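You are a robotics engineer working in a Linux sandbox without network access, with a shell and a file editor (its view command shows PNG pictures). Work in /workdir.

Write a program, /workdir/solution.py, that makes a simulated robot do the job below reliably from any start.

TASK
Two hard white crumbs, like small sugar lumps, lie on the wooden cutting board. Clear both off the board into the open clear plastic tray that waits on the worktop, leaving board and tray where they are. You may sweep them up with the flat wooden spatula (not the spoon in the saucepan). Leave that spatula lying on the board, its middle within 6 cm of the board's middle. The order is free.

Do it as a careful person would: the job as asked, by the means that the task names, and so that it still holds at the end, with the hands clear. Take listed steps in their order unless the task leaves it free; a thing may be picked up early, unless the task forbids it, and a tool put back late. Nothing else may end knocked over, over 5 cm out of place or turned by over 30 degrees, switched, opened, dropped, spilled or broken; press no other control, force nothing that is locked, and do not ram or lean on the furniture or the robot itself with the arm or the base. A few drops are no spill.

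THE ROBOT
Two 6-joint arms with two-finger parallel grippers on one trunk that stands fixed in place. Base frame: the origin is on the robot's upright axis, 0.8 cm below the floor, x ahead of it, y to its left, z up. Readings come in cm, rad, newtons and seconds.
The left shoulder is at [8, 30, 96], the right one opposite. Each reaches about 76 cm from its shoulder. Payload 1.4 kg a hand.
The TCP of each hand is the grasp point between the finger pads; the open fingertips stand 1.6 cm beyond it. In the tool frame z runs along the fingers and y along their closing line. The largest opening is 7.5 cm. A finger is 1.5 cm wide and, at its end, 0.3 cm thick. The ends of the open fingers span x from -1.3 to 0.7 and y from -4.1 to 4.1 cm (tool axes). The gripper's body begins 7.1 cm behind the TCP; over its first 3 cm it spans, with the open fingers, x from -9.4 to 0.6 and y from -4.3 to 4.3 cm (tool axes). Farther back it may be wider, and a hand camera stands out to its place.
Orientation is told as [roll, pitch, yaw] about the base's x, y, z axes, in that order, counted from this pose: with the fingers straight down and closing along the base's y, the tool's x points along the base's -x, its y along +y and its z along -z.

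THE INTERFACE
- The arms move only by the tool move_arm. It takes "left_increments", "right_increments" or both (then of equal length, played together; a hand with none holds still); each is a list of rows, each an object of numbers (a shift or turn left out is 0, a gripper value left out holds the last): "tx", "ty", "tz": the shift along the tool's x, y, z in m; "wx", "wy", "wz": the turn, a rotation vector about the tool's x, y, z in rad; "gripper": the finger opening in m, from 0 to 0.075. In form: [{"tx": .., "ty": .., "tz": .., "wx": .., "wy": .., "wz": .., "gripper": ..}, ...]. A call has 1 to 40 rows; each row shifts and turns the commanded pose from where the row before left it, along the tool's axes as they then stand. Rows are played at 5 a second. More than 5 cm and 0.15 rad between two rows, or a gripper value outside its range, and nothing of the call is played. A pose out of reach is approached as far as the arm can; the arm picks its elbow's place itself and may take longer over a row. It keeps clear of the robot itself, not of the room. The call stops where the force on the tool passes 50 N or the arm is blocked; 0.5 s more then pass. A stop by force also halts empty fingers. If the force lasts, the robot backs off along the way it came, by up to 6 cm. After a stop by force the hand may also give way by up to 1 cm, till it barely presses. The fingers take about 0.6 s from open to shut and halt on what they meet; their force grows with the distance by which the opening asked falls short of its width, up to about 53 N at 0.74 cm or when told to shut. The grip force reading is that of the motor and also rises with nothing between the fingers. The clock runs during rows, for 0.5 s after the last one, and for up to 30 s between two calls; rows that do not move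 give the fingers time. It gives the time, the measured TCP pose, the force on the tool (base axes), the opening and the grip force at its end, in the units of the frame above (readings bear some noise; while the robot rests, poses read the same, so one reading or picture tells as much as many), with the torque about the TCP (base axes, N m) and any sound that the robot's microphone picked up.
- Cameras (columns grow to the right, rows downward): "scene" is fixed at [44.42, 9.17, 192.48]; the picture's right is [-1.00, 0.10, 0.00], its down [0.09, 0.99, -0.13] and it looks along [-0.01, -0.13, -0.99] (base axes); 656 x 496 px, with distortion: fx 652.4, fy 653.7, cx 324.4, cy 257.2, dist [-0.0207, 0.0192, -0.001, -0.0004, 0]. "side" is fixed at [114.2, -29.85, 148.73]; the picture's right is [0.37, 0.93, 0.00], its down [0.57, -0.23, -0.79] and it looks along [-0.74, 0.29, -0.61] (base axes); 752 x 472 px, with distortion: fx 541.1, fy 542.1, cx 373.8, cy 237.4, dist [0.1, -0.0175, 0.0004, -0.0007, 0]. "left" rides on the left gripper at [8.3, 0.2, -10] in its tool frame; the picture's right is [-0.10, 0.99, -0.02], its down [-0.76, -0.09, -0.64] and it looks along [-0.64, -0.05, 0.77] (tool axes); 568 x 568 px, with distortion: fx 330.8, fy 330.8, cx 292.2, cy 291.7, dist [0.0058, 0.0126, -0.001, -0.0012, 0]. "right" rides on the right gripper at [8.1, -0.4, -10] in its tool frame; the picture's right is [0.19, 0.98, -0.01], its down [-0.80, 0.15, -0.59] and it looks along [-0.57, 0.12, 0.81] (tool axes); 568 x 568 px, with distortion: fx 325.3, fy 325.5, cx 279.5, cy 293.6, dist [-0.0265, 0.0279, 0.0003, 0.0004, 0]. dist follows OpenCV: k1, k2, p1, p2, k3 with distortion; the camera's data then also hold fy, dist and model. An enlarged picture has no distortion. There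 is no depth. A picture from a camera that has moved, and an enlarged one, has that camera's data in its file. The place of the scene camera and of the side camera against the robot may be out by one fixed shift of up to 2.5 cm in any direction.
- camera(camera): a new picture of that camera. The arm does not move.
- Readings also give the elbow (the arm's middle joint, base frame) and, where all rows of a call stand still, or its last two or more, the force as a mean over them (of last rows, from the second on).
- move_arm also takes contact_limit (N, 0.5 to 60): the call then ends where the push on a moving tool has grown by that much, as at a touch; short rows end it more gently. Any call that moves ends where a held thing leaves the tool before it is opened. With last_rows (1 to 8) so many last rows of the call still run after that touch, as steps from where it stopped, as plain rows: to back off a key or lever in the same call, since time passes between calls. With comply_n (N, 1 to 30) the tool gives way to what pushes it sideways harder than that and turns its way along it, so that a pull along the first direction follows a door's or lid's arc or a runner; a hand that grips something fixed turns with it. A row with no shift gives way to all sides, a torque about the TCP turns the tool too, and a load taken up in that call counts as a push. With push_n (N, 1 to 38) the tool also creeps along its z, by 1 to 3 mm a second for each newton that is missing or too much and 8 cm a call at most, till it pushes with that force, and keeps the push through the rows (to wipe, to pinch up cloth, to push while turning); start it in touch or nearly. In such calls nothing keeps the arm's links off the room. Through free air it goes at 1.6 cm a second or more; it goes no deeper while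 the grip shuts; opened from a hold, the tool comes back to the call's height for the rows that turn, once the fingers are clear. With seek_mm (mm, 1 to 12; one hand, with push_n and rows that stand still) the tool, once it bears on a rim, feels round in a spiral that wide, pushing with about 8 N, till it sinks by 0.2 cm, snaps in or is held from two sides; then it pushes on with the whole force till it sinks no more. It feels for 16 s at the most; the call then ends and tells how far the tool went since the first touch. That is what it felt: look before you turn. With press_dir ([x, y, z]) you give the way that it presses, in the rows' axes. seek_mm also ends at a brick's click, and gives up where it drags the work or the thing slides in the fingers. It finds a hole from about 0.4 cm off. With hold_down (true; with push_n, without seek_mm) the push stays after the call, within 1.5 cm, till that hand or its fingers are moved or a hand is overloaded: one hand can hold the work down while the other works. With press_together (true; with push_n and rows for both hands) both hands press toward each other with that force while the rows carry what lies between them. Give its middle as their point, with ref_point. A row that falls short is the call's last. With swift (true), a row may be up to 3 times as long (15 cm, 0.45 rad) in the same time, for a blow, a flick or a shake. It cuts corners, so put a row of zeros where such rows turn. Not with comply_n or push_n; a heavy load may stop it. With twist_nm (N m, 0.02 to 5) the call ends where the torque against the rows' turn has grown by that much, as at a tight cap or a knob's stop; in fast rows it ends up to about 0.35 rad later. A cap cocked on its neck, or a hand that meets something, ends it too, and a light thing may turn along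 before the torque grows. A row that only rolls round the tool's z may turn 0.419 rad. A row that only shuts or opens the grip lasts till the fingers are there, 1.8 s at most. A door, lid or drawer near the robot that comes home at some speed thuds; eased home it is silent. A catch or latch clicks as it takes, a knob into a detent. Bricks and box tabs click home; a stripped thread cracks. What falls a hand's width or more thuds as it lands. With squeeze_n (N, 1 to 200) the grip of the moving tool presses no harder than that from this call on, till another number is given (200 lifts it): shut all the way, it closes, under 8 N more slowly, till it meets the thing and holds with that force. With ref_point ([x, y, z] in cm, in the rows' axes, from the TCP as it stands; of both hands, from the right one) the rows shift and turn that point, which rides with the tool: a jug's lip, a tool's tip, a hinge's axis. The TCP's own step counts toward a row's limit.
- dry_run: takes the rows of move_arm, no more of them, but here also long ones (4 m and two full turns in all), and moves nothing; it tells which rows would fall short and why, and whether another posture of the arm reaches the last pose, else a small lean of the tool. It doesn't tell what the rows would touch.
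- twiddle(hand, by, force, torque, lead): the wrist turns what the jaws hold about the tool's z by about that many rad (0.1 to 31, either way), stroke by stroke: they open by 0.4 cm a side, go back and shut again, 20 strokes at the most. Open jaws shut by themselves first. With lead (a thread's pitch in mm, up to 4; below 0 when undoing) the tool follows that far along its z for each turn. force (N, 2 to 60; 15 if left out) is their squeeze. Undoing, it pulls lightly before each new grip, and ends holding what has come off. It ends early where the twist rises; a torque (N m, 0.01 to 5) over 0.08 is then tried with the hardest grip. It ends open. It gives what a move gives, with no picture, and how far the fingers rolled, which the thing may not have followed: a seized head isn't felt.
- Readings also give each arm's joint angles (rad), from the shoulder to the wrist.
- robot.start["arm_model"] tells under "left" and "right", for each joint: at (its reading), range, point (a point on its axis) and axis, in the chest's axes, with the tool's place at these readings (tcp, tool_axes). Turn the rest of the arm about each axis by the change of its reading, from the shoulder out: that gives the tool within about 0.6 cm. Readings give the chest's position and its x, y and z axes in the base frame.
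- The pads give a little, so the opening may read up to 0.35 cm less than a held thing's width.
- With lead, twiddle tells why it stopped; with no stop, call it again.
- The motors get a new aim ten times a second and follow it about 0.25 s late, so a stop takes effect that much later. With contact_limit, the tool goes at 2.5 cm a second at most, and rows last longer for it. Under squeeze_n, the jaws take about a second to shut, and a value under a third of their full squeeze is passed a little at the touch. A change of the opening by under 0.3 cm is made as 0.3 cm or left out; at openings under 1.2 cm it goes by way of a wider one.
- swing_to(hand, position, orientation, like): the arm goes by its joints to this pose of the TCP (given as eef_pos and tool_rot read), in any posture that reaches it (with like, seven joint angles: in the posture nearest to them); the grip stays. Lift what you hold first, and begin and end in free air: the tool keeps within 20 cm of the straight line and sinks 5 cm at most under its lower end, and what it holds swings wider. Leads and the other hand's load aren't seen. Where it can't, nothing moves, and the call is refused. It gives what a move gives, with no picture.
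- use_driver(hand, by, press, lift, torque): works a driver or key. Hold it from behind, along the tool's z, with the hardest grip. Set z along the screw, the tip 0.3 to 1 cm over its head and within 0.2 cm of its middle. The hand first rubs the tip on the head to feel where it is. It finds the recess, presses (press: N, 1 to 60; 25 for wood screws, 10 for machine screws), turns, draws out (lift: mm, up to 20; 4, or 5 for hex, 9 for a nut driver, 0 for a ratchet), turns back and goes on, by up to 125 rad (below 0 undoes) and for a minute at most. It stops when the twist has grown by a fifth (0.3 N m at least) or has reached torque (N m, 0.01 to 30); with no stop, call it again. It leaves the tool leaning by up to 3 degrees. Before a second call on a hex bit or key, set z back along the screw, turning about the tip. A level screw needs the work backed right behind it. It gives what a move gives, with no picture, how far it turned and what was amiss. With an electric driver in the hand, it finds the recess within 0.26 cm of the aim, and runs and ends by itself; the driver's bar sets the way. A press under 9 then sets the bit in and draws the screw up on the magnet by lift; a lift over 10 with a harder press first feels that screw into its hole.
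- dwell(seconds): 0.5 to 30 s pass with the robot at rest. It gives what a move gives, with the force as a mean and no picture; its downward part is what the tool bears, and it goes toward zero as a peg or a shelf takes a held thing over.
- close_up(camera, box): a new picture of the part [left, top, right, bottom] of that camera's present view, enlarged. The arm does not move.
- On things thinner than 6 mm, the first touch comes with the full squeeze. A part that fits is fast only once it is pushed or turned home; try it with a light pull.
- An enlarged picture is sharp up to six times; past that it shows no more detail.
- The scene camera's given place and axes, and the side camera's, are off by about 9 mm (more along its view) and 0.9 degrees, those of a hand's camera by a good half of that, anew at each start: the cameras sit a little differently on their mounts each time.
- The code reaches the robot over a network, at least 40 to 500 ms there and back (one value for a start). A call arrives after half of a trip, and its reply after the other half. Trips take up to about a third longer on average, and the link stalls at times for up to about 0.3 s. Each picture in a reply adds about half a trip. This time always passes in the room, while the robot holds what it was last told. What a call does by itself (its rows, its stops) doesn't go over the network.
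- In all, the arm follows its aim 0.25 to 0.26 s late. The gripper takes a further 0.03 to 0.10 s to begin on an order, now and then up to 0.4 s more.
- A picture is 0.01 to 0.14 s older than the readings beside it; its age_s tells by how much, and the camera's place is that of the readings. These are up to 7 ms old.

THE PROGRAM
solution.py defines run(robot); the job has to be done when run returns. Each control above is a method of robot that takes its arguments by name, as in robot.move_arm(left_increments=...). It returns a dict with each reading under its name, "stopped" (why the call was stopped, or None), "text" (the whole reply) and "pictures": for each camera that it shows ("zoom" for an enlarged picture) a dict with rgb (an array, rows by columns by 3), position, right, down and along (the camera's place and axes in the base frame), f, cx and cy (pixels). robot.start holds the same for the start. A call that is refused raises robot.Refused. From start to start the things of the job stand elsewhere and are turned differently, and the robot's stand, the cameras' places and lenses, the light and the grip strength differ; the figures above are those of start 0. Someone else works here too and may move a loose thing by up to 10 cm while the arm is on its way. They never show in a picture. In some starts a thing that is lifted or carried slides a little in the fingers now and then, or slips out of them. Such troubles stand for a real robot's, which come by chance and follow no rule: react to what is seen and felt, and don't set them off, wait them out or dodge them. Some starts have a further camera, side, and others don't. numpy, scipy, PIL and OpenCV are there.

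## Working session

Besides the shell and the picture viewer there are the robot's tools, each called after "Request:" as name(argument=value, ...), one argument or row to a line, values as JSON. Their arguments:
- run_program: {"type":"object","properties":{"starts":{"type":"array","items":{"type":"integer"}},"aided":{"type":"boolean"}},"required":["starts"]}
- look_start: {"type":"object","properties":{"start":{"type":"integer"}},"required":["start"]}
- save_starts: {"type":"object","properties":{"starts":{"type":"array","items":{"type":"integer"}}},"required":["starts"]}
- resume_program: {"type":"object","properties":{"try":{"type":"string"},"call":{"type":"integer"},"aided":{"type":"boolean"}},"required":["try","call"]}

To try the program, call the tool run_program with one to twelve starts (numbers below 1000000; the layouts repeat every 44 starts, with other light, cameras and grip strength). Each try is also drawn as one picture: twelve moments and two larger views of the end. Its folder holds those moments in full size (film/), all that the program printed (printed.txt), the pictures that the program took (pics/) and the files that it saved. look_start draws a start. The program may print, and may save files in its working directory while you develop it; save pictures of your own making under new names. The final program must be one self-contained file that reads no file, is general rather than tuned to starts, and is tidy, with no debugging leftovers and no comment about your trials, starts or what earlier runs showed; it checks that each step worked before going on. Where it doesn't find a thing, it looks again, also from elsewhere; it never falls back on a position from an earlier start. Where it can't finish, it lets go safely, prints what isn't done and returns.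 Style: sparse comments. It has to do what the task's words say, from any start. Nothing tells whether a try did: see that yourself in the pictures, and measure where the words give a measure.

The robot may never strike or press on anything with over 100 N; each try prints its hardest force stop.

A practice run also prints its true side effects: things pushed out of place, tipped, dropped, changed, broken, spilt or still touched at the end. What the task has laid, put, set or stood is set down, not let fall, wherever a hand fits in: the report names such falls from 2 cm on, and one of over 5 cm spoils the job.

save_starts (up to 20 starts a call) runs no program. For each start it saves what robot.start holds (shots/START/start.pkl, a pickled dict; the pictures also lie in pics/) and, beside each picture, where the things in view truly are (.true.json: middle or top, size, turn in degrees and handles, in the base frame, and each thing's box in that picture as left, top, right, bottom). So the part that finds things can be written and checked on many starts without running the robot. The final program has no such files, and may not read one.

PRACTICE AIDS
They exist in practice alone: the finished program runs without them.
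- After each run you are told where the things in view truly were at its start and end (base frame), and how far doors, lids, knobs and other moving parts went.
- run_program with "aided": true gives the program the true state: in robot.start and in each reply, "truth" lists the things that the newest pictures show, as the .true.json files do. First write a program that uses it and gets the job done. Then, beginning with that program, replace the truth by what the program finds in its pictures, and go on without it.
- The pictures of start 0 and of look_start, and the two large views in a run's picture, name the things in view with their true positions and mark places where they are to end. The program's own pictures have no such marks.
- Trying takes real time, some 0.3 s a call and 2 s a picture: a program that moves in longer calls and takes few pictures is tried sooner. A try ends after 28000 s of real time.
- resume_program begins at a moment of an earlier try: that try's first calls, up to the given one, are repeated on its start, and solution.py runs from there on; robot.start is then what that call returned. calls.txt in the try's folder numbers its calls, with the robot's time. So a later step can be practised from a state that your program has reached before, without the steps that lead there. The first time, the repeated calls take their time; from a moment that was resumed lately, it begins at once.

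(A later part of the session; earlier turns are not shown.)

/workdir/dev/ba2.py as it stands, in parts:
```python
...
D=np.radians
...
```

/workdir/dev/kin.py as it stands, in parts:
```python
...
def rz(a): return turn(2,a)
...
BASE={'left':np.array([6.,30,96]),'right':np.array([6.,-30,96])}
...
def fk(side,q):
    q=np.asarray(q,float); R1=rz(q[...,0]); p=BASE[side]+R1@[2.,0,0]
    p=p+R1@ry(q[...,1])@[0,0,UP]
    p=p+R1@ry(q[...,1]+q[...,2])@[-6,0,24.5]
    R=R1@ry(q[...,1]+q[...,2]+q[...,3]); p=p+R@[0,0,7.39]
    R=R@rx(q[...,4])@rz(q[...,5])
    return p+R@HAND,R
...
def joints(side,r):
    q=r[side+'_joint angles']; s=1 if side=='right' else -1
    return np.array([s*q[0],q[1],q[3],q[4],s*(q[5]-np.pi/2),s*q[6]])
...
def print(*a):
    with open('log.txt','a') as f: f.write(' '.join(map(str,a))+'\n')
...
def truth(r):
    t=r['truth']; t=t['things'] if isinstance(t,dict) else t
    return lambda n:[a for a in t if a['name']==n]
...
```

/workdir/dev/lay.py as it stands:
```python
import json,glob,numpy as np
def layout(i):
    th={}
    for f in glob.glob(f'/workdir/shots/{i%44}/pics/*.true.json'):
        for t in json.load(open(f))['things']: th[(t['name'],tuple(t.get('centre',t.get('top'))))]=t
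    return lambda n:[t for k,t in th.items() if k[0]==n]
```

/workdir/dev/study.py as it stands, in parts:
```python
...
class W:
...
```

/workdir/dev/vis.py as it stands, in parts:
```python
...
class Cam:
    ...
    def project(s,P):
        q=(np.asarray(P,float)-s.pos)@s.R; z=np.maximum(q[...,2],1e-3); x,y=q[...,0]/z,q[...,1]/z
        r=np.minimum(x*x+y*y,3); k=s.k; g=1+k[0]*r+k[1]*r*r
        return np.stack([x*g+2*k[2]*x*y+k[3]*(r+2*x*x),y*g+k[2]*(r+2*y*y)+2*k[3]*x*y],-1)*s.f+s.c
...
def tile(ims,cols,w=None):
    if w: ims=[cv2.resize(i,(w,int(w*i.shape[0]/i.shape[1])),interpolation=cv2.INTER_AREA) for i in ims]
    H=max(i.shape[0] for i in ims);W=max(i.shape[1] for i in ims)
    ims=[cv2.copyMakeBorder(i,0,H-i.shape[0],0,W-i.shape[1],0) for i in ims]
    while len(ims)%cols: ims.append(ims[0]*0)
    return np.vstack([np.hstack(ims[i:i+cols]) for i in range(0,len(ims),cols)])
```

View /workdir/dev/v.png

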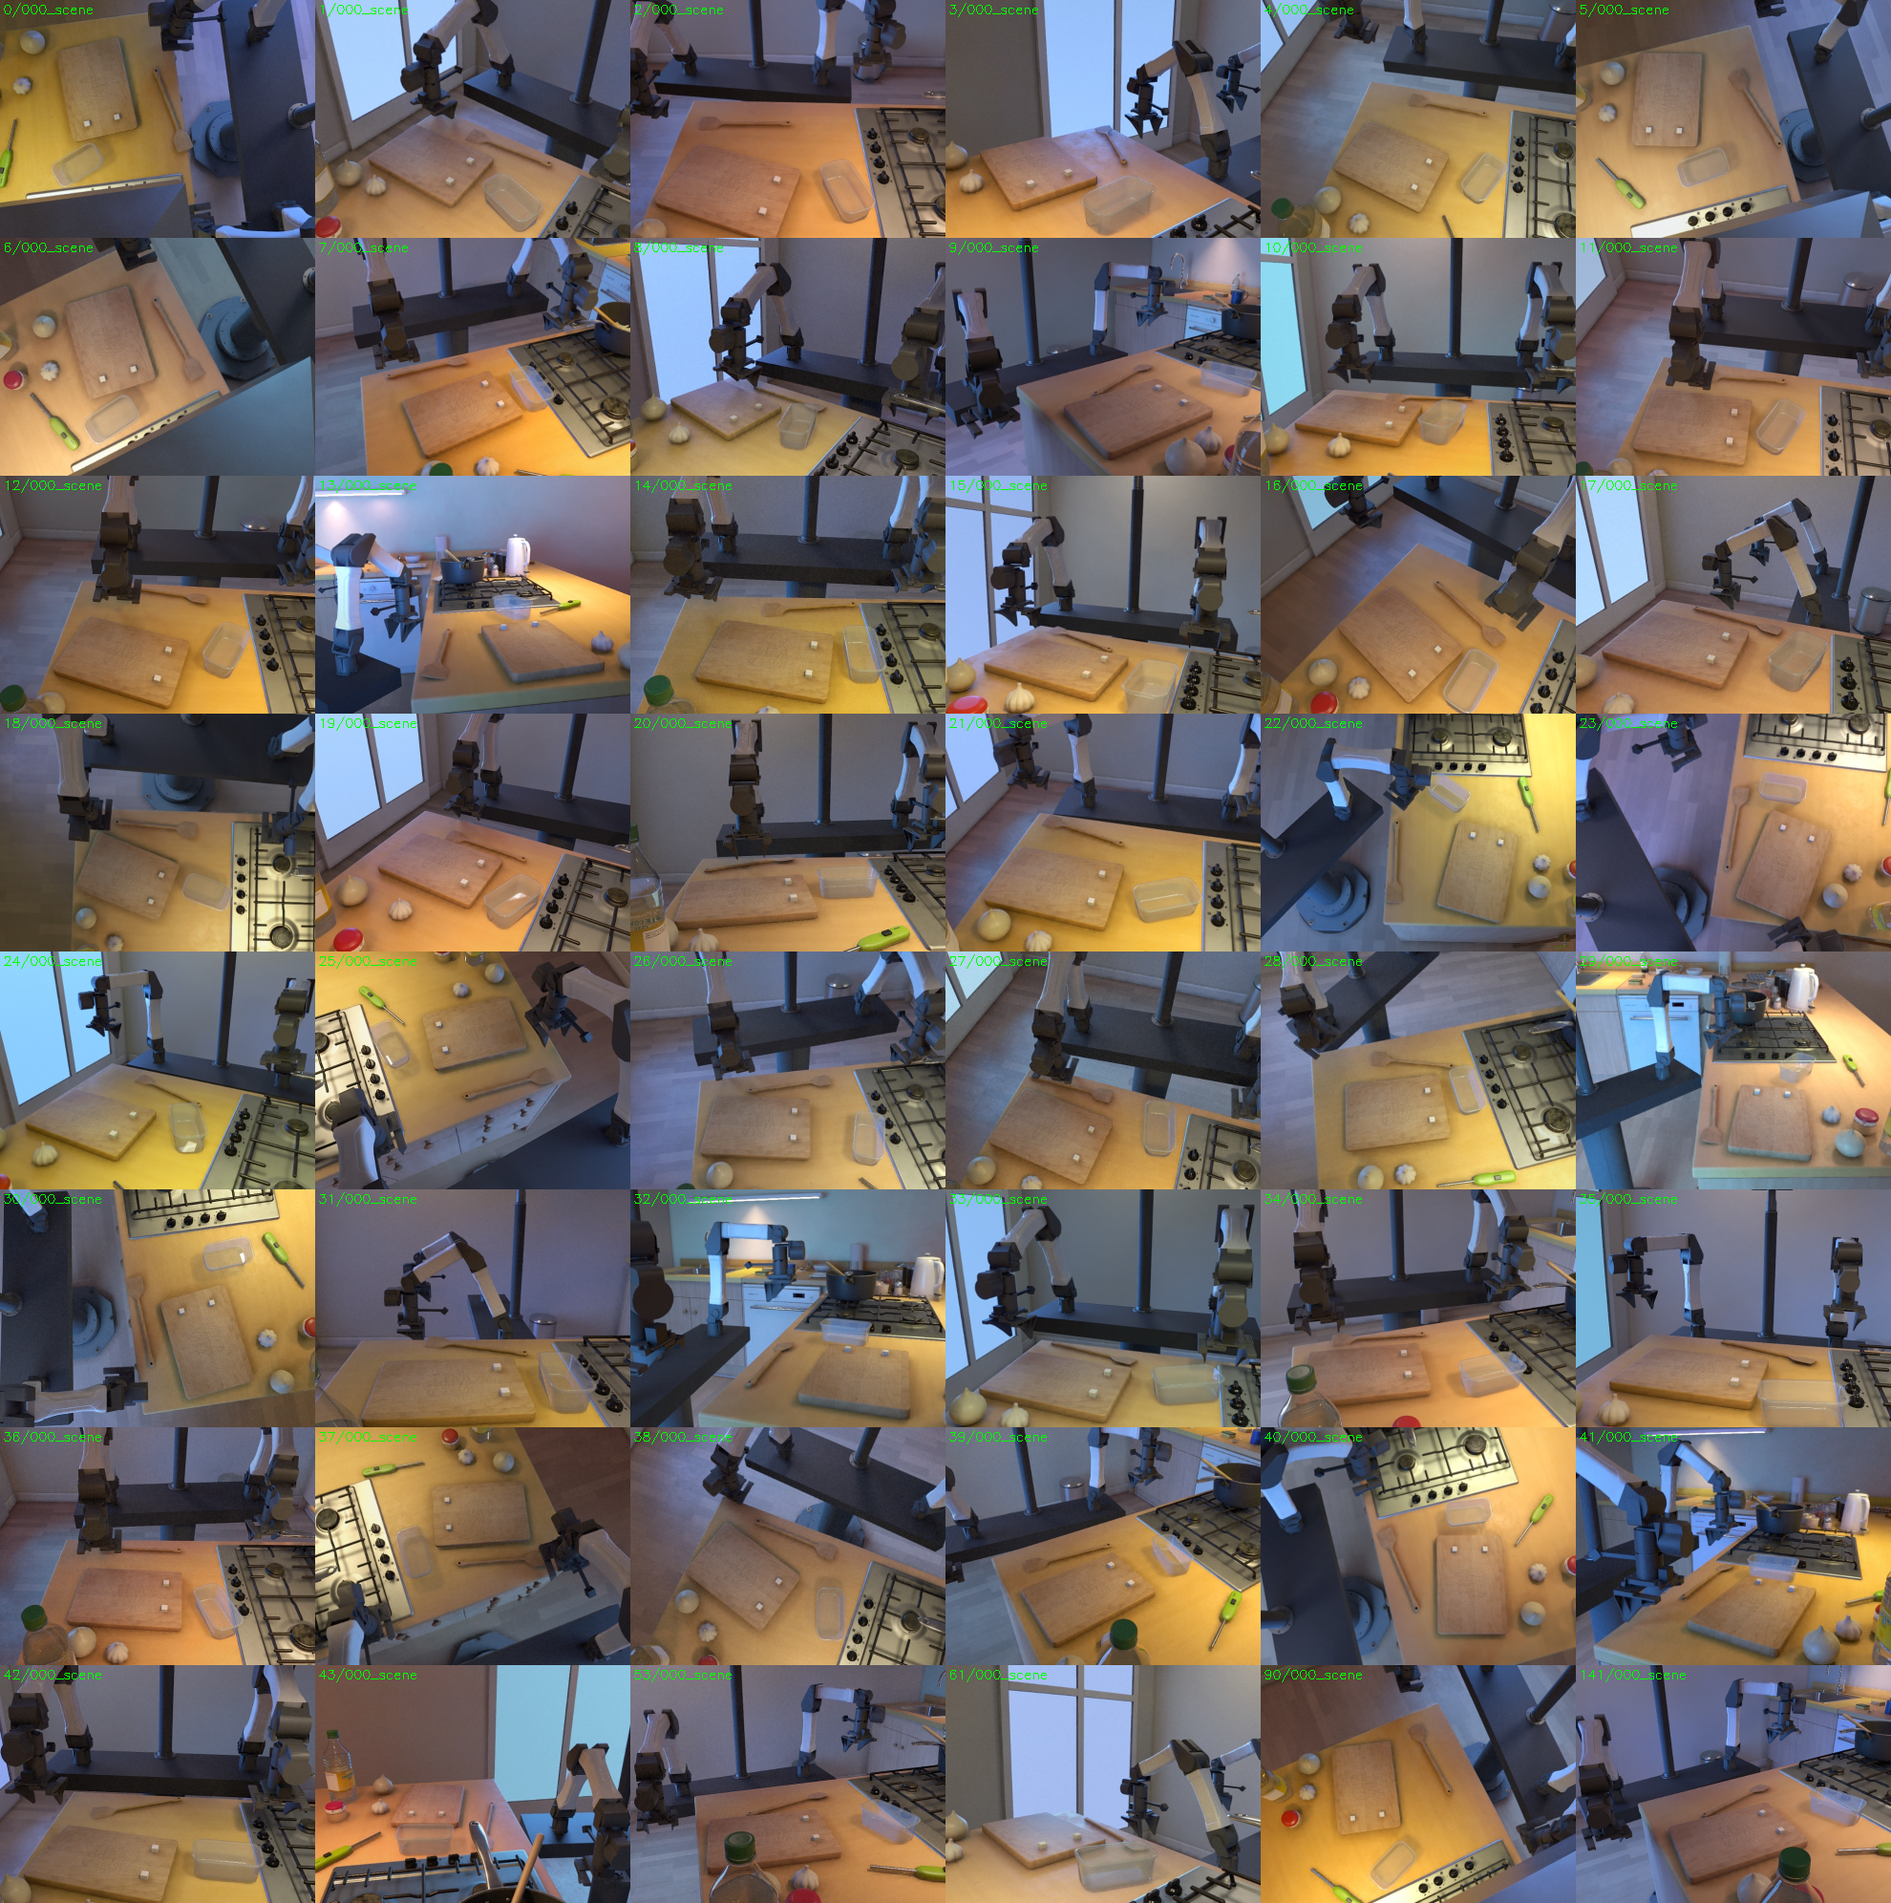

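```bash
cd /workdir/dev; cat > t2.py <<'E'
from ba2 import *
cal={(0,'left'):[.47,-.17,-.86,-.4,.4,-.14],(0,'right'):[-.2,-.11,.12,.08,-.3,.17],(9,'left'):[-.84,.21,.6,-.76,.17,-.13],(9,'right'):[.49,-.05,-.63,.25,.25,.17],
(10,'left'):[-1.32,-.11,.66,-.55,-.03,-.02],(10,'right'):[.08,-.11,-.75,.03,-.33,-.16],(15,'left'):[-.6,.25,.88,.31,-.65,.14],(15,'right'):[.17,-.08,-.85,.53,-.43,-.03]}
ims=[]
for n in (0,9,10,15):
    s,log=pickle.load(open('../runs/008_start%d/log.pkl'%n,'rb'))
    for side in('left','right'):
        x=np.array(cal[n,side])
        for tag,ys in (('board',[0]),('open',[-3.9,3.9])):
            e=[e for e in log if e['cam']==side and e['tag']==tag][0]; c=Cam(e['pic']); p0,R0=fk(side,joints(side,e['read']))
            c.pos=R0.T@(c.pos-p0); c.R=R0.T@c.R; k=copy.copy(c); k.pos=c.pos+x[:3]; k.R=Rot.from_rotvec(D(x[3:])).as_matrix()@c.R
            for y in ys:
                u,v=k.project([0,y,1.6]).astype(int); im=cv2.resize((255*(c.rgb[v-30:v+30,u-30:u+30,::-1]/255)**.6).astype(np.uint8),None,fx=4,fy=4,interpolation=cv2.INTER_CUBIC)
                for cc,col in((c,(0,0,255)),(k,(0,255,0))):
                    a=(cc.project([.5,y,1.6])-[u-30,v-30]+.5)*4; cv2.circle(im,tuple(a.astype(int)),3,col,-1)
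                ims.append(im)
a=tile(ims,6)
s,log=pickle.load(open('../runs/008_start9/log.pkl','rb'))
print(truth(s)('wooden spatula'))
b=tile([e['pic']['rgb'][:,:,::-1] for e in log if e['tag']=='spat' and e['cam'] in('scene','side')],2,720)
cv2.imwrite('v.png',np.vstack([a,b]))
E
python3 t2.py; cat ../runs/008_start10/log.txt | cut -c1-170 | head -30
```

```text
[{'name': 'wooden spatula', 'centre': [51.8, 1.9, 96.3], 'size': [31.3, 6.0, 1.2], 'yaw': 99.0, 'tilt': 0, 'foot_top_z': [95.7, 96.9], 'handles': [[52.8, -4.5, 96.3]]}]
18.5 left cmd [ 45.5 -12.8 106.2] slack 2.9 dp [-0.07  0.38  0.14] dq [ 0.3 -0.7  0.5  0.4  0.5 -0.4] F [-2.4, 4.7, -2.0] M [0.06, 0.09, -0.02] gap 0.0 
21.0 left cmd [ 48.7  -2.9 107.6] slack 1.5 dp [-0.02 -0.07  0.4 ] dq [ 0.1 -0.3 -0.4 -0.   0.4  0.1] F [-3.3, 4.1, -2.4] M [-0.08, 0.01, -0.02] gap 0.0 
23.6 left cmd [ 39.6  -8.7 105.6] slack 1.8 dp [ 0.06 -0.07 -0.46] dq [-0.1  0.6  0.1 -0.1 -0.5  0. ] F [3.5, -6.7, 3.6] M [0.02, -0.01, 0.03] gap 0.0 
28.5 left cmd [ 3.760e+01 -1.000e-01  1.059e+02] slack 2.0 dp [ 0.17 -0.05 -0.22] dq [-0.2  0.8 -0.8  0.4 -0.5  0.5] F [3.8, -4.1, 4.4] M [0.04, -0.05, -0.02] gap 0.0 
32.0 left cmd [50.1 -4.  99.8] slack 1.4 dp [-0.    0.09  0.52] dq [-0.1 -0.2 -0.8  0.4 -0.4  0.4] F [-6.0, 4.3, -3.1] M [0.06, -0.04, 0.0] gap 0.0 
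35.5 left cmd [53.  -5.8 95.6] slack 1.9 dp [-0.06  0.1   0.61] dq [ 0.2 -0.3 -0.6  0.8  0.3 -0.3] F [-8.7, 7.6, -2.0] M [-0.07, 0.01, 0.0] gap 0.0 
41.2 left cmd [ 43.   -3.2 108.4] slack 2.1 dp [ 0.28 -0.06 -0.67] dq [ 0.   1.4 -1.2  0.7 -0.4  0.5] F [3.7, -1.9, 2.9] M [0.05, -0.03, 0.01] gap 0.0 
43.8 left cmd [ 51.4   1.3 107.9] slack 1.5 dp [-0.18  0.04  0.22] dq [ 0.1 -0.4  0.3  0.2  0.3 -0.1] F [-6.3, 2.2, -3.2] M [-0.03, 0.02, -0.03] gap 0.0 
46.5 left cmd [ 46.8 -12.9 106.9] slack 1.1 dp [-0.12  0.    0.74] dq [ 0.   0.  -1.5  0.9  0.4  0.2] F [-1.5, 0.0, 1.4] M [0.0, 0.1, -0.03] gap 0.0 
61.2 right cmd [ 51.1 -27.5 109.7] slack 4.1 dp [-0.28  0.02 -0.03] dq [ 0.1 -0.7  0.8 -0.2  0.4 -0.5] F [-1.9, 1.1, -2.2] M [-0.05, -0.01, 0.02] gap 0.0 
63.9 right cmd [ 53.2 -11.6 108.2] slack 2.2 dp [-0.48 -0.11  0.17] dq [-0.1 -1.3  1.9 -0.3 -0.2 -0.1] F [-4.7, -0.4, -1.4] M [0.04, 0.05, 0.05] gap 0.0 
66.5 right cmd [ 42.7 -16.6 109.1] slack 7.8 dp [ 0.19 -0.05 -0.3 ] dq [-0.2  0.7 -0.2 -0.1 -0.1 -0.9] F [4.0, -0.1, 2.2] M [0.01, 0.01, 0.04] gap 0.0 
71.2 right cmd [ 35.  -13.8 107.1] slack 6.7 dp [ 0.09 -0.08 -0.42] dq [-0.3  0.3  0.6 -0.2 -0.2  0.2] F [-0.3, -0.4, -2.1] M [0.0, 0.0, -0.02] gap 0.0 
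73.9 right cmd [ 49.7 -13.5 101.2] slack 4.1 dp [-0.15 -0.12  0.11] dq [ 0.1 -0.4  0.2  0.2  0.2 -0.2] F [-6.2, -1.5, -3.4] M [-0.04, 0.03, -0.03] gap 0.0 
76.5 right cmd [ 55.3 -12.4  95.8] slack 1.2 dp [ 0.2  -0.04  0.49] dq [-0.4 -0.2 -0.4 -0.2 -0.5  0.1] F [-7.7, -1.9, -3.0] M [0.05, -0.04, -0.03] gap 0.0 
82.2 right cmd [ 41.   -9.3 108.3] slack 6.1 dp [ 0.02 -0.05 -0.37] dq [-0.3  0.2  0.4 -0.2 -0.5  0.3] F [1.6, 0.1, -0.2] M [0.09, 0.0, 0.01] gap 0.0 
84.7 right cmd [ 50.9  -5.  107.4] slack 1.0 dp [-0.19  0.14  0.28] dq [ 0.1 -1.7  2.3 -1.6 -0.4 -0.5] F [-5.9, -4.2, -3.0] M [0.07, -0.09, 0.1] gap 0.0 
87.4 right cmd [ 49.6 -21.6 109.3] slack 5.8 dp [ 0.23  0.13 -0.56] dq [ 0.2  1.1 -0.1 -0.1  0.3  0.3] F [4.4, 2.7, 2.7] M [-0.03, 0.0, -0.04] gap 0.0 
98.6 right cmd [ 54.6 -10.9  97.8] slack 3.6 dp [-0.01 -0.22  0.18] dq [-0.4 -0.3  0.   0.  -0.8 -0.7] F [-10.7, -5.0, -5.7] M [0.02, -0.04, 0.05] gap 4.49 
101.5 right cmd [ 53.9 -10.9  86.4] slack 8.8 dp [ 0.25 -0.05  0.98] dq [-0.2 -0.8 -0.6  0.6 -0.5 -0.4] F [1.1, -0.3, 4.5] M [0.1, 0.17, 0.14] gap 4.49 
105.2 right cmd [ 53.9 -10.9  86.4] slack 8.8 dp [0.41 0.15 0.97] dq [-0.2 -0.8 -0.3 -0.4 -0.5 -0.1] F [0.4, 0.7, 2.9] M [-0.04, 0.08, 0.02] gap 1.4 
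106.8 right cmd [ 53.9 -10.9  96.4] slack 4.8 dp [ 0.01 -0.01 -0.8 ] dq [-0.1  0.7  0.4 -0.6 -0.5 -0.2] F [6.8, 3.1, 1.1] M [0.03, 0.02, 0.08] gap 1.4 
109.3 right cmd [58.9  1.4 94. ] slack 7.4 dp [-0.02 -0.22  0.82] dq [-0.1 -1.   0.2  0.1  0.4  0.4] F [-1.4, -0.5, 1.2] M [-0.05, 0.11, -0.06] gap 1.4 
111.2 right cmd [58.9  1.4 94. ] slack 7.4 dp [-0.02 -0.22  0.82] dq [-0.1 -1.   0.2  0.3  0.4  0.4] F [-0.8, -0.9, 1.6] M [-0.01, 0.07, -0.04] gap 3.0 
time_s: 111.2
left_eef_pos: [28.46, 29.87, 111.16]
left_tool_rot: [0.002, -0.469, -0.003]
left_force: [-0.7, 0.5, -0.3]
left_mean force: [-0.74, -0.04, -0.25]
left_moment: [-0.01, 0.05, -0.06]
```

View /workdir/dev/v.png

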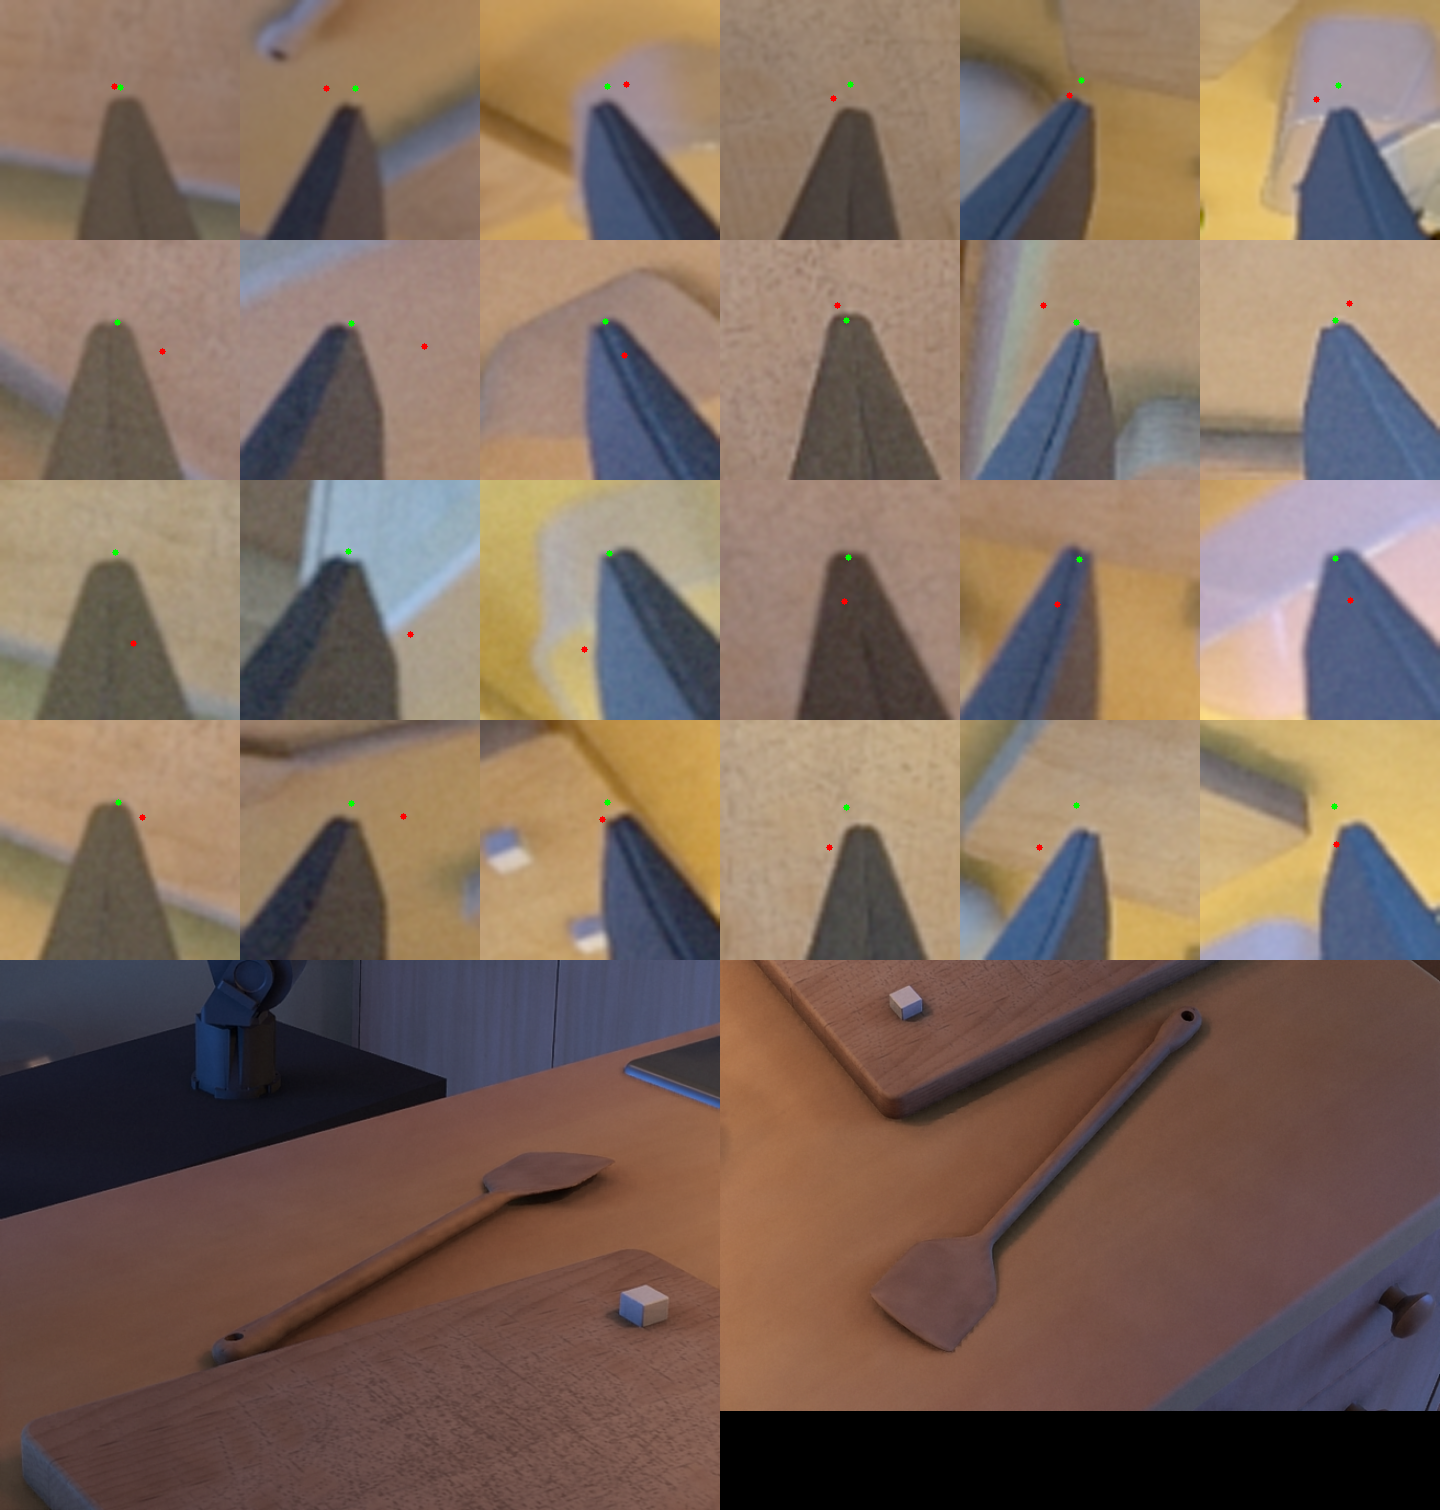

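```bash
cd /workdir/dev; cat > t3.py <<'E'
from study import *
from scipy.spatial import ConvexHull
def corners(c,size,yaw): return np.array([[x,y,0] for x in(-.5,.5) for y in (-.5,.5)])*[size[0],size[1],0]@rz(yaw).T+c
print(layout(0)('black saucepan'),layout(0)('wooden spoon'))
for i in range(44):
    w=W(i); T=layout(i); s=pickle.load(open(f'../shots/{i}/start.pkl','rb'))
    pts=np.vstack([corners(w.b,w.bh*2,w.byaw),corners(w.t,w.th*2,w.tyaw),corners(w.s,[w.L,4],w.syaw)])
    eq=ConvexHull(np.vstack([pts,BASE['left']])[:,:2]).equations; f=lambda p:(np.array(p)[:2]@eq[:,:2].T+eq[:,2]).max()
    o=f'{i} z{w.z:.0f} az{np.degrees(joints("left",s)[0]):.0f},{np.degrees(joints("right",s)[0]):.0f} h{s["left_eef_pos"][2]:.0f},{s["right_eef_pos"][2]:.0f}'
    for p in T('black saucepan')[:1]:
        h=np.array(p['handles'][0]); o+=f' pan {f(p["centre"]):.0f} hdl {f(h):.0f} r{np.linalg.norm((h-BASE["left"])[:2]):.0f}'
    print(o,end=' | ' if i%3<2 else '\n')
E
python3 t3.py
```

```text
[{'name': 'black saucepan', 'centre': [51.1, 48.1, 99.1], 'size': [40.3, 22.5, 14.2], 'yaw': -84.0, 'tilt': 0, 'foot_top_z': [92.0, 106.2], 'handles': [[52.3, 35.7, 105.4]], 'box': [543, 502, 592, 591]}] [{'name': 'wooden spoon', 'centre': [49.9, 50.2, 100.6], 'size': [30.4, 4.9, 1.4], 'yaw': 53.0, 'tilt': 32, 'foot_top_z': [91.9, 109.4], 'handles': [[45.2, 43.8, 105.7]]}]
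0 z88 az-0,0 h89,89 pan 27 hdl 15 r47 | 1 z86 az-0,0 h89,89 | 2 z93 az36,0 h103,88 pan 39 hdl 26 r55
3 z93 az-0,0 h89,88 | 4 z87 az0,-36 h103,103 pan 27 hdl 16 r46 | 5 z96 az0,-36 h103,103 pan 35 hdl 23 r48
6 z85 az-0,-0 h89,88 pan 28 hdl 16 r49 | 7 z82 az-0,-0 h89,88 pan 25 hdl 14 r49 | 8 z84 az-12,-0 h89,88 pan 30 hdl 19 r49
9 z96 az36,-16 h103,88 | 10 z83 az0,1 h88,88 pan 34 hdl 23 r51 | 11 z84 az-11,-0 h89,88 pan 32 hdl 21 r45
12 z84 az-12,-0 h88,88 pan 27 hdl 17 r43 | 13 z96 az-0,11 h89,88 | 14 z83 az0,0 h88,88 pan 26 hdl 15 r41
15 z86 az0,0 h89,89 pan 32 hdl 20 r54 | 16 z85 az-0,-0 h89,88 | 17 z97 az-0,-0 h89,88
18 z85 az0,0 h89,88 pan 29 hdl 17 r41 | 19 z87 az0,-0 h89,88 pan 28 hdl 16 r51 | 20 z84 az-12,-0 h89,88 pan 27 hdl 17 r47
21 z95 az0,-36 h103,103 pan 33 hdl 20 r49 | 22 z96 az36,-0 h103,88 | 23 z87 az-0,-16 h89,88
24 z93 az-0,-36 h103,103 pan 32 hdl 20 r46 | 25 z85 az-0,-0 h89,88 | 26 z86 az0,0 h89,88 pan 28 hdl 17 r52
27 z86 az-0,-0 h88,88 pan 33 hdl 21 r49 | 28 z95 az0,-36 h103,103 | 29 z94 az36,-0 h103,88
30 z94 az36,-0 h103,88 pan 34 hdl 22 r51 | 31 z97 az-0,-0 h89,88 | 32 z92 az0,-36 h103,103 pan 37 hdl 24 r55
33 z86 az-0,-0 h89,88 | 34 z84 az-0,0 h88,88 pan 25 hdl 14 r46 | 35 z97 az-0,-36 h103,103
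36 z83 az-12,-0 h89,88 pan 24 hdl 12 r47 | 37 z87 az-0,0 h89,88 pan 31 hdl 20 r45 | 38 z93 az36,-15 h103,88 pan 32 hdl 19 r47
39 z95 az36,-17 h104,89 pan 38 hdl 25 r56 | 40 z88 az15,-17 h89,88 pan 33 hdl 21 r47 | 41 z86 az-0,0 h88,88 pan 28 hdl 17 r49
42 z82 az-0,-0 h89,88 pan 30 hdl 18 r39 | 43 z96 az-0,-0 h89,88 | 
```

```bash
cd /workdir/dev; cat > t4.py <<'E'
from vis import *
from lay import layout
import glob,os
np.set_printoptions(suppress=True,precision=2,linewidth=200)
def spots(cam,z):
    L=np.log(cam.rgb.astype(np.float32)+8); H,W=L.shape[:2]
    u,v=np.meshgrid((np.arange(W)-cam.c[0])/cam.f[0],(np.arange(H)-cam.c[1])/cam.f[1])
    sc=cam.f[0]*(u*cam.R[2,0]+v*cam.R[2,1]+cam.R[2,2])/(z-cam.pos[2])
    lev=np.round(np.log(np.maximum(sc,1e-3)/4)/.25); out=np.zeros((H,W),np.float32)
    for l in np.unique(lev[sc>cam.f[0]/160]):
        k=np.exp(-.25*l); s=cv2.GaussianBlur(cv2.resize(L,None,fx=k,fy=k,interpolation=cv2.INTER_AREA),(0,0),.7)
        w=s@np.float32(WV)
        core=cv2.erode(w,np.ones((3,3))); warm=s[...,0]-s[...,2]
        def ring(a):
            p=np.pad(a,8,'edge'); h,w_=a.shape
            return np.sort([p[8+dy:8+dy+h,8+dx:8+dx+w_] for dx,dy in np.round(8*np.c_[np.cos(A),np.sin(A)]).astype(int)],0)
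        r=ring(w); g=ring(s[...,1])
        resp=(core-r[-3])-PEN*(g[-3]-g[2]); resp*=np.clip(ring(warm)[5]/.1,0,1)
        out=np.where(lev==l,cv2.resize(resp,(W,H)),out)
    return out
A=np.arange(12)*np.pi/6
data=[]
for d in sorted(glob.glob('../shots/*')):
    n=int(os.path.basename(d)); s=pickle.load(open(d+'/start.pkl','rb'))
    for k in('scene','side'): data.append((n,k,Cam(s['pictures'][k]),np.array([c['centre'] for c in layout(n)('sugar cube')])))
for WV,PEN in(([0,0,1],.5),([-.5,0,1],.5),([-.5,0,1],1)):
  rows=[]
  for n,k,c,C in data:
    R=spots(c,91); m=(R==cv2.dilate(R,np.ones((15,15))))&(R>.005); v,u=np.nonzero(m); uv=np.c_[u,v]; s=R[m]
    if not len(s): rows.append((0,0,n,k)); continue
    d=np.linalg.norm(uv[:,None]-c.project(C),axis=-1)<9
    rows.append((min(np.r_[s[d[:,i]],0].max() for i in(0,1)),np.r_[s[~d.any(1)],0].max(),n,k))
  a=np.array([r[:2] for r in rows]); print(WV,PEN,'true',np.percentile(a[:,0],[0,5,25,50]),'false',np.percentile(a[:,1],[50,75,95,100]),[(round(float(r[0]),2),round(float(r[1]),2),*r[2:]) for r in rows if r[0]<1.3*r[1]+.02])
E
time python3 t4.py
```

```text
[0, 0, 1] 0.5 true [0. 0. 0. 0.] false [0.62 0.71 0.89 1.15] [(0.0, 0.81, 0, 'scene'), (0.71, 0.83, 0, 'side'), (0.0, 0.4, 1, 'scene'), (0.0, 0.49, 1, 'side'), (0.0, 0.43, 10, 'scene'), (0.0, 0.64, 10, 'side'), (0.0, 0.49, 1009, 'scene'), (0.0, 0.69, 1009, 'side'), (0.0, 0.38, 11, 'side'), (0.0, 0.72, 12, 'scene'), (0.68, 1.15, 12, 'side'), (0.52, 0.65, 123, 'scene'), (0.0, 0.86, 123, 'side'), (0.0, 0.76, 13, 'scene'), (0.6, 0.68, 13, 'side'), (0.0, 0.7, 14, 'scene'), (0.67, 0.55, 14, 'side'), (0.37, 0.4, 141, 'scene'), (0.0, 0.68, 141, 'side'), (0.0, 0.46, 15, 'scene'), (0.0, 0.52, 15, 'side'), (0.0, 0.37, 16, 'side'), (0.0, 0.62, 17, 'scene'), (0.0, 0.85, 17, 'side'),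 (0.0, 0.62, 18, 'scene'), (0.0, 0.49, 18, 'side'), (0.0, 0.71, 19, 'scene'), (0.31, 0.5, 19, 'side'), (0.55, 0.68, 2, 'scene'), (0.0, 0.51, 2, 'side'), (0.0, 0.45, 20, 'scene'), (0.0, 0.57, 20, 'side'), (0.0, 0.76, 21, 'scene'), (0.0, 0.7, 21, 'side'), (0.0, 0.78, 22, 'scene'), (0.52, 0.8, 22, 'side'), (0.0, 0.67, 23, 'scene'), (0.0, 0.69, 23, 'side'), (0.42, 0.68, 24, 'scene'), (0.0, 0.82, 24, 'side'), (0.0, 0.71, 25, 'scene'), (0.0, 0.66, 26, 'scene'), (0.42, 0.42, 26, 'side'), (0.0, 0.6, 27, 'scene'), (0.0, 0.49, 27, 'side'), (0.67, 0.7, 28, 'scene'), (0.0, 0.54, 28, 'side'), (0.0, 0.62, 29, 'scene'), (0.0, 0.73, 29, 'side'), (0.12, 0.42, 3, 'scene'), (0.0, 0.7, 30, 'scene'), (0.0, 0.77, 30, 'side'), (0.67, 0.59, 31, 'side'), (0.0, 0.38, 32, 'scene'), (0.0, 0.62, 32, 'side'), (0.0, 0.43, 33, 'scene'), (0.0, 0.64, 33, 'side'), (0.0, 0.59, 34, 'scene'), (0.0, 0.7, 34, 'side'), (0.0, 0.58, 35, 'scene'), (0.0, 0.62, 36, 'scene'), (0.0, 0.33, 36, 'side'), (0.0, 0.63, 37, 'scene'), (0.0, 0.64, 37, 'side'), (0.0, 0.72, 38, 'scene'), (0.0, 0.9, 39, 'scene'), (0.0, 0.67, 4, 'scene'), (0.0, 0.37, 4, 'side'), (0.0, 0.58, 40, 'side'), (0.0, 0.49, 41, 'scene'), (0.68, 0.63, 41, 'side'), (0.0, 0.46, 42, 'scene'), (0.0, 0.74, 42, 'side'), (0.01, 0.71, 43, 'scene'), (0.0, 0.89, 43, 'side'), (0.55, 0.73, 44, 'scene'), (0.0, 0.45, 45, 'side'), (0.0, 0.59, 46, 'scene'), (0.0, 0.67, 46, 'side'), (0.0, 0.6, 47, 'scene'), (0.54, 0.65, 47, 'side'), (0.0, 0.68, 49, 'scene'), (0.0, 0.54, 49, 'side'), (0.0, 0.77, 5, 'side'), (0.0, 0.65, 50009, 'scene'), (0.0, 0.6, 50009, 'side'), (0.0, 0.42, 53, 'scene'), (0.0, 1.06, 53, 'side'), (0.72, 0.69, 57, 'scene'), (0.67, 0.75, 57, 'side'), (0.0, 0.6, 6, 'scene'), (0.0, 0.23, 61, 'scene'), (0.66, 0.65, 7, 'scene'), (0.0, 0.63, 7, 'side'), (0.0, 0.77,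 79, 'scene'), (0.59, 1.06, 79, 'side'), (0.09, 0.3, 8, 'scene'), (0.0, 0.8, 8, 'side'), (0.0, 0.51, 88, 'scene'), (0.0, 0.54, 88, 'side'), (0.0, 0.53, 9, 'scene'), (0.0, 1.03, 9, 'side'), (0.02, 0.91, 90, 'scene'), (0.0, 0.81, 90, 'side'), (0.0, 0.41, 97, 'scene'), (0.37, 0.33, 97, 'side')]
[-0.5, 0, 1] 0.5 true [0. 0. 0. 0.] false [0.48 0.58 0.85 1.  ] [(0.0, 0.68, 0, 'scene'), (0.63, 0.47, 0, 'side'), (0.0, 0.29, 1, 'scene'), (0.0, 0.53, 1, 'side'), (0.0, 0.35, 10, 'scene'), (0.0, 0.59, 10, 'side'), (0.0, 0.54, 1009, 'scene'), (0.0, 0.19, 1009, 'side'), (0.0, 0.27, 11, 'side'), (0.0, 0.59, 12, 'scene'), (0.6, 0.99, 12, 'side'), (0.43, 0.48, 123, 'scene'), (0.0, 0.65, 123, 'side'), (0.0, 0.98, 13, 'scene'), (0.0, 0.59, 14, 'scene'), (0.55, 0.5, 14, 'side'), (0.36, 0.51, 141, 'scene'), (0.0, 0.19, 141, 'side'), (0.0, 0.35, 15, 'scene'), (0.0, 0.42, 15, 'side'), (0.48, 0.42, 16, 'scene'), (0.0, 0.5, 16, 'side'), (0.0, 0.48, 17, 'scene'), (0.0, 1.0, 17, 'side'), (0.0, 0.5, 18, 'scene'), (0.0, 0.4, 18, 'side'), (0.0, 0.54, 19, 'scene'), (0.21, 0.51, 19, 'side'), (0.46, 0.58, 2, 'scene'), (0.0, 0.62, 2, 'side'), (0.0, 0.66, 20, 'scene'), (0.0, 0.43, 20, 'side'), (0.0, 0.64, 21, 'scene'), (0.0, 0.44, 21, 'side'), (0.0, 0.67, 22, 'side'), (0.0, 0.59, 23, 'scene'), (0.0, 0.55, 23, 'side'), (0.32, 0.5, 24, 'scene'), (0.0, 0.63, 24, 'side'), (0.0, 0.61, 25, 'scene'), (0.48, 0.47, 25, 'side'), (0.0, 0.49, 26, 'scene'), (0.34, 0.35, 26, 'side'), (0.0, 0.48, 27, 'scene'), (0.0, 0.48, 27, 'side'), (0.0, 0.52, 28, 'side'), (0.0, 0.65, 29, 'scene'), (0.44, 0.67, 29, 'side'), (0.0, 0.26, 3, 'scene'), (0.0, 0.57, 30, 'scene'), (0.0, 0.59, 30, 'side'), (0.0, 0.39, 32, 'side'), (0.0, 0.32, 33, 'scene'), (0.0, 0.43, 33, 'side'), (0.0, 0.37, 34, 'scene'), (0.0, 0.65, 34, 'side'), (0.0, 0.47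, 35, 'scene'), (0.0, 0.49, 36, 'scene'), (0.0, 0.21, 36, 'side'), (0.0, 0.52, 37, 'scene'), (0.0, 0.4, 37, 'side'), (0.0, 0.61, 38, 'scene'), (0.0, 0.86, 39, 'scene'), (0.0, 0.53, 4, 'scene'), (0.0, 0.32, 4, 'side'), (0.0, 0.45, 40, 'side'), (0.07, 0.63, 41, 'scene'), (0.0, 0.36, 42, 'scene'), (0.0, 0.44, 42, 'side'), (0.0, 0.55, 43, 'scene'), (0.67, 0.54, 43, 'side'), (0.5, 0.44, 44, 'scene'), (0.51, 0.45, 44, 'side'), (0.0, 0.65, 45, 'scene'), (0.0, 0.34, 45, 'side'), (0.0, 0.5, 46, 'scene'), (0.0, 0.45, 46, 'side'), (0.0, 0.47, 47, 'scene'), (0.59, 0.48, 47, 'side'), (0.0, 0.52, 49, 'scene'), (0.0, 0.32, 49, 'side'), (0.0, 0.69, 5, 'side'), (0.0, 0.49, 50009, 'scene'), (0.0, 0.47, 50009, 'side'), (0.0, 0.43, 53, 'scene'), (0.0, 0.87, 53, 'side'), (0.27, 0.32, 6, 'side'), (0.0, 0.12, 61, 'scene'), (0.42, 0.33, 61, 'side'), (0.61, 0.57, 7, 'scene'), (0.0, 0.45, 7, 'side'), (0.51, 0.43, 79, 'scene'), (0.7, 0.92, 79, 'side'), (0.02, 0.2, 8, 'scene'), (0.0, 0.85, 8, 'side'), (0.0, 0.24, 88, 'scene'), (0.0, 0.52, 88, 'side'), (0.0, 0.59, 9, 'scene'), (0.0, 0.49, 9, 'side'), (0.0, 0.77, 90, 'scene'), (0.0, 0.71, 90, 'side'), (0.0, 0.3, 97, 'scene')]
[-0.5, 0, 1] 1 true [0. 0. 0. 0.] false [0.4  0.5  0.69 0.95] [(0.0, 0.64, 0, 'scene'), (0.0, 0.25, 1, 'scene'), (0.0, 0.43, 1, 'side'), (0.0, 0.3, 10, 'scene'), (0.0, 0.54, 10, 'side'), (0.0, 0.52, 1009, 'scene'), (0.0, 0.03, 1009, 'side'), (0.0, 0.08, 11, 'side'), (0.0, 0.57, 12, 'scene'), (0.57, 0.93, 12, 'side'), (0.35, 0.44, 123, 'scene'), (0.0, 0.58, 123, 'side'), (0.0, 0.91, 13, 'scene'), (0.0, 0.57, 14, 'scene'), (0.53, 0.43, 14, 'side'), (0.29, 0.42, 141, 'scene'), (0.0, 0.02, 141, 'side'), (0.0, 0.13, 15, 'scene'), (0.0, 0.34, 15, 'side'), (0.0, 0.47, 16, 'side'), (0.0, 0.45, 17, 'scene'), (0.0, 0.95, 17, 'side'), (0.0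, 0.48, 18, 'scene'), (0.0, 0.37, 18, 'side'), (0.0, 0.49, 19, 'scene'), (0.14, 0.45, 19, 'side'), (0.37, 0.38, 2, 'scene'), (0.0, 0.55, 2, 'side'), (0.0, 0.37, 20, 'scene'), (0.0, 0.36, 20, 'side'), (0.0, 0.59, 21, 'scene'), (0.0, 0.41, 21, 'side'), (0.0, 0.64, 22, 'side'), (0.0, 0.56, 23, 'scene'), (0.0, 0.5, 23, 'side'), (0.22, 0.41, 24, 'scene'), (0.0, 0.56, 25, 'scene'), (0.0, 0.46, 26, 'scene'), (0.26, 0.33, 26, 'side'), (0.0, 0.44, 27, 'scene'), (0.0, 0.32, 27, 'side'), (0.0, 0.33, 28, 'side'), (0.0, 0.59, 29, 'scene'), (0.36, 0.63, 29, 'side'), (0.0, 0.02, 3, 'scene'), (0.0, 0.53, 30, 'scene'), (0.0, 0.54, 30, 'side'), (0.0, 0.34, 32, 'side'), (0.0, 0.27, 33, 'scene'), (0.0, 0.4, 33, 'side'), (0.0, 0.31, 34, 'scene'), (0.0, 0.6, 34, 'side'), (0.0, 0.43, 35, 'scene'), (0.0, 0.46, 36, 'scene'), (0.0, 0.17, 36, 'side'), (0.0, 0.5, 37, 'scene'), (0.0, 0.37, 37, 'side'), (0.0, 0.58, 38, 'scene'), (0.0, 0.68, 39, 'scene'), (0.0, 0.5, 4, 'scene'), (0.0, 0.29, 4, 'side'), (0.0, 0.42, 40, 'side'), (0.03, 0.57, 41, 'scene'), (0.0, 0.3, 42, 'scene'), (0.0, 0.4, 42, 'side'), (0.0, 0.36, 43, 'scene'), (0.0, 0.62, 45, 'scene'), (0.0, 0.3, 45, 'side'), (0.0, 0.46, 46, 'scene'), (0.0, 0.37, 46, 'side'), (0.0, 0.41, 47, 'scene'), (0.53, 0.44, 47, 'side'), (0.0, 0.49, 49, 'scene'), (0.0, 0.27, 49, 'side'), (0.0, 0.61, 5, 'side'), (0.0, 0.46, 50009, 'scene'), (0.0, 0.44, 50009, 'side'), (0.0, 0.36, 53, 'scene'), (0.0, 0.79, 53, 'side'), (0.0, 0.05, 61, 'scene'), (0.33, 0.27, 61, 'side'), (0.0, 0.43, 7, 'side'), (0.62, 0.84, 79, 'side'), (0.0, 0.06, 8, 'scene'), (0.0, 0.66, 8, 'side'), (0.0, 0.18, 88, 'scene'), (0.0, 0.5, 88, 'side'), (0.0, 0.55, 9, 'scene'), (0.0, 0.47, 9, 'side'), (0.0, 0.75, 90, 'scene'), (0.0, 0.68, 90, 'side'), (0.0, 0.26, 97, 'scene')]
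real	0m55.250s
user	0m51.973s
sys	0m3.659s
```

```bash
cd /workdir/dev; python3 - <<'E'
s=open('t4.py').read()
s=s.replace("axis=-1)<9","axis=-1)<45").replace("min(np.r_[s[d[:,i]],0].max() for i in(0,1))","np.sort(np.r_[s[d.any(1)],0,0])[-2]").replace("r[0]<1.3*r[1]+.02]","r[0]<1.3*r[1]+.02][:12]")
open('t4.py','w').write(s)
E
time python3 t4.py
```

```text
[0, 0, 1] 0.5 true [0.   0.02 0.37 0.48] false [0.46 0.65 0.86 1.15] [(0.75, 0.61, 0, 'scene'), (0.71, 0.83, 0, 'side'), (0.46, 0.45, 1, 'side'), (0.3, 0.24, 10, 'scene'), (0.6, 0.6, 10, 'side'), (0.0, 0.69, 1009, 'side'), (0.14, 0.38, 11, 'side'), (0.63, 0.52, 12, 'scene'), (0.68, 1.15, 12, 'side'), (0.52, 0.65, 123, 'scene'), (0.1, 0.86, 123, 'side'), (0.6, 0.68, 13, 'side')]
[-0.5, 0, 1] 0.5 true [0.   0.   0.29 0.44] false [0.38 0.49 0.67 0.99] [(0.63, 0.47, 0, 'side'), (0.42, 0.53, 1, 'side'), (0.25, 0.29, 10, 'scene'), (0.54, 0.52, 10, 'side'), (0.54, 0.42, 1009, 'scene'), (0.0, 0.19, 1009, 'side'), (0.06, 0.27, 11, 'side'), (0.52, 0.44, 12, 'scene'), (0.6, 0.99, 12, 'side'), (0.43, 0.48, 123, 'scene'), (0.02, 0.65, 123, 'side'), (0.55, 0.5, 14, 'side')]
[-0.5, 0, 1] 1 true [0.   0.   0.24 0.37] false [0.25 0.39 0.63 0.93] [(0.35, 0.43, 1, 'side'), (0.21, 0.25, 10, 'scene'), (0.51, 0.43, 10, 'side'), (0.4, 0.37, 1009, 'scene'), (0.0, 0.03, 1009, 'side'), (0.0, 0.08, 11, 'side'), (0.57, 0.93, 12, 'side'), (0.35, 0.44, 123, 'scene'), (0.0, 0.58, 123, 'side'), (0.53, 0.43, 14, 'side'), (0.29, 0.42, 141, 'scene'), (0.0, 0.02, 141, 'side')]
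real	0m51.126s
user	0m49.053s
sys	0m3.059s
```

```bash
cd /workdir/dev; python3 - <<'E'
s=open('t4.py').read()
s=s[:s.index('for WV,PEN')]+'''
WV,PEN=[-.3,0,1],1
def crop(c,uv,t):
    im=cv2.resize(cv2.getRectSubPix(c.rgb,(70,70),tuple(map(float,uv)))[...,::-1],(140,140)); cv2.putText(im,t,(2,12),0,.4,(0,255,0)); return im
F=[];M=[]
for n,k,c,C in data:
    R=spots(c,91); m=(R==cv2.dilate(R,np.ones((15,15))))&(R>.005); v,u=np.nonzero(m); uv=np.c_[u,v]; s=R[m]
    d=(np.linalg.norm(uv[:,None]-c.project(C),axis=-1)<45).any(1)
    t=np.sort(np.r_[s[d],0,0])[-2]
    F+=[(a,crop(c,b,f'{a:.2f} {n}')) for a,b in zip(s[~d],uv[~d]) if a>.25]
    if t<.12: M+=[crop(c,b,f'{t:.2f} {n} {k}') for b in c.project(C)]
F.sort(key=lambda a:-a[0]); print(len(F),len(M))
cv2.imwrite('v.png',tile([f[1] for f in F[:72:2]]+M[:36],12))
'''
open('t5.py','w').write(s)
E
python3 t5.py
```

```text
124 40
```

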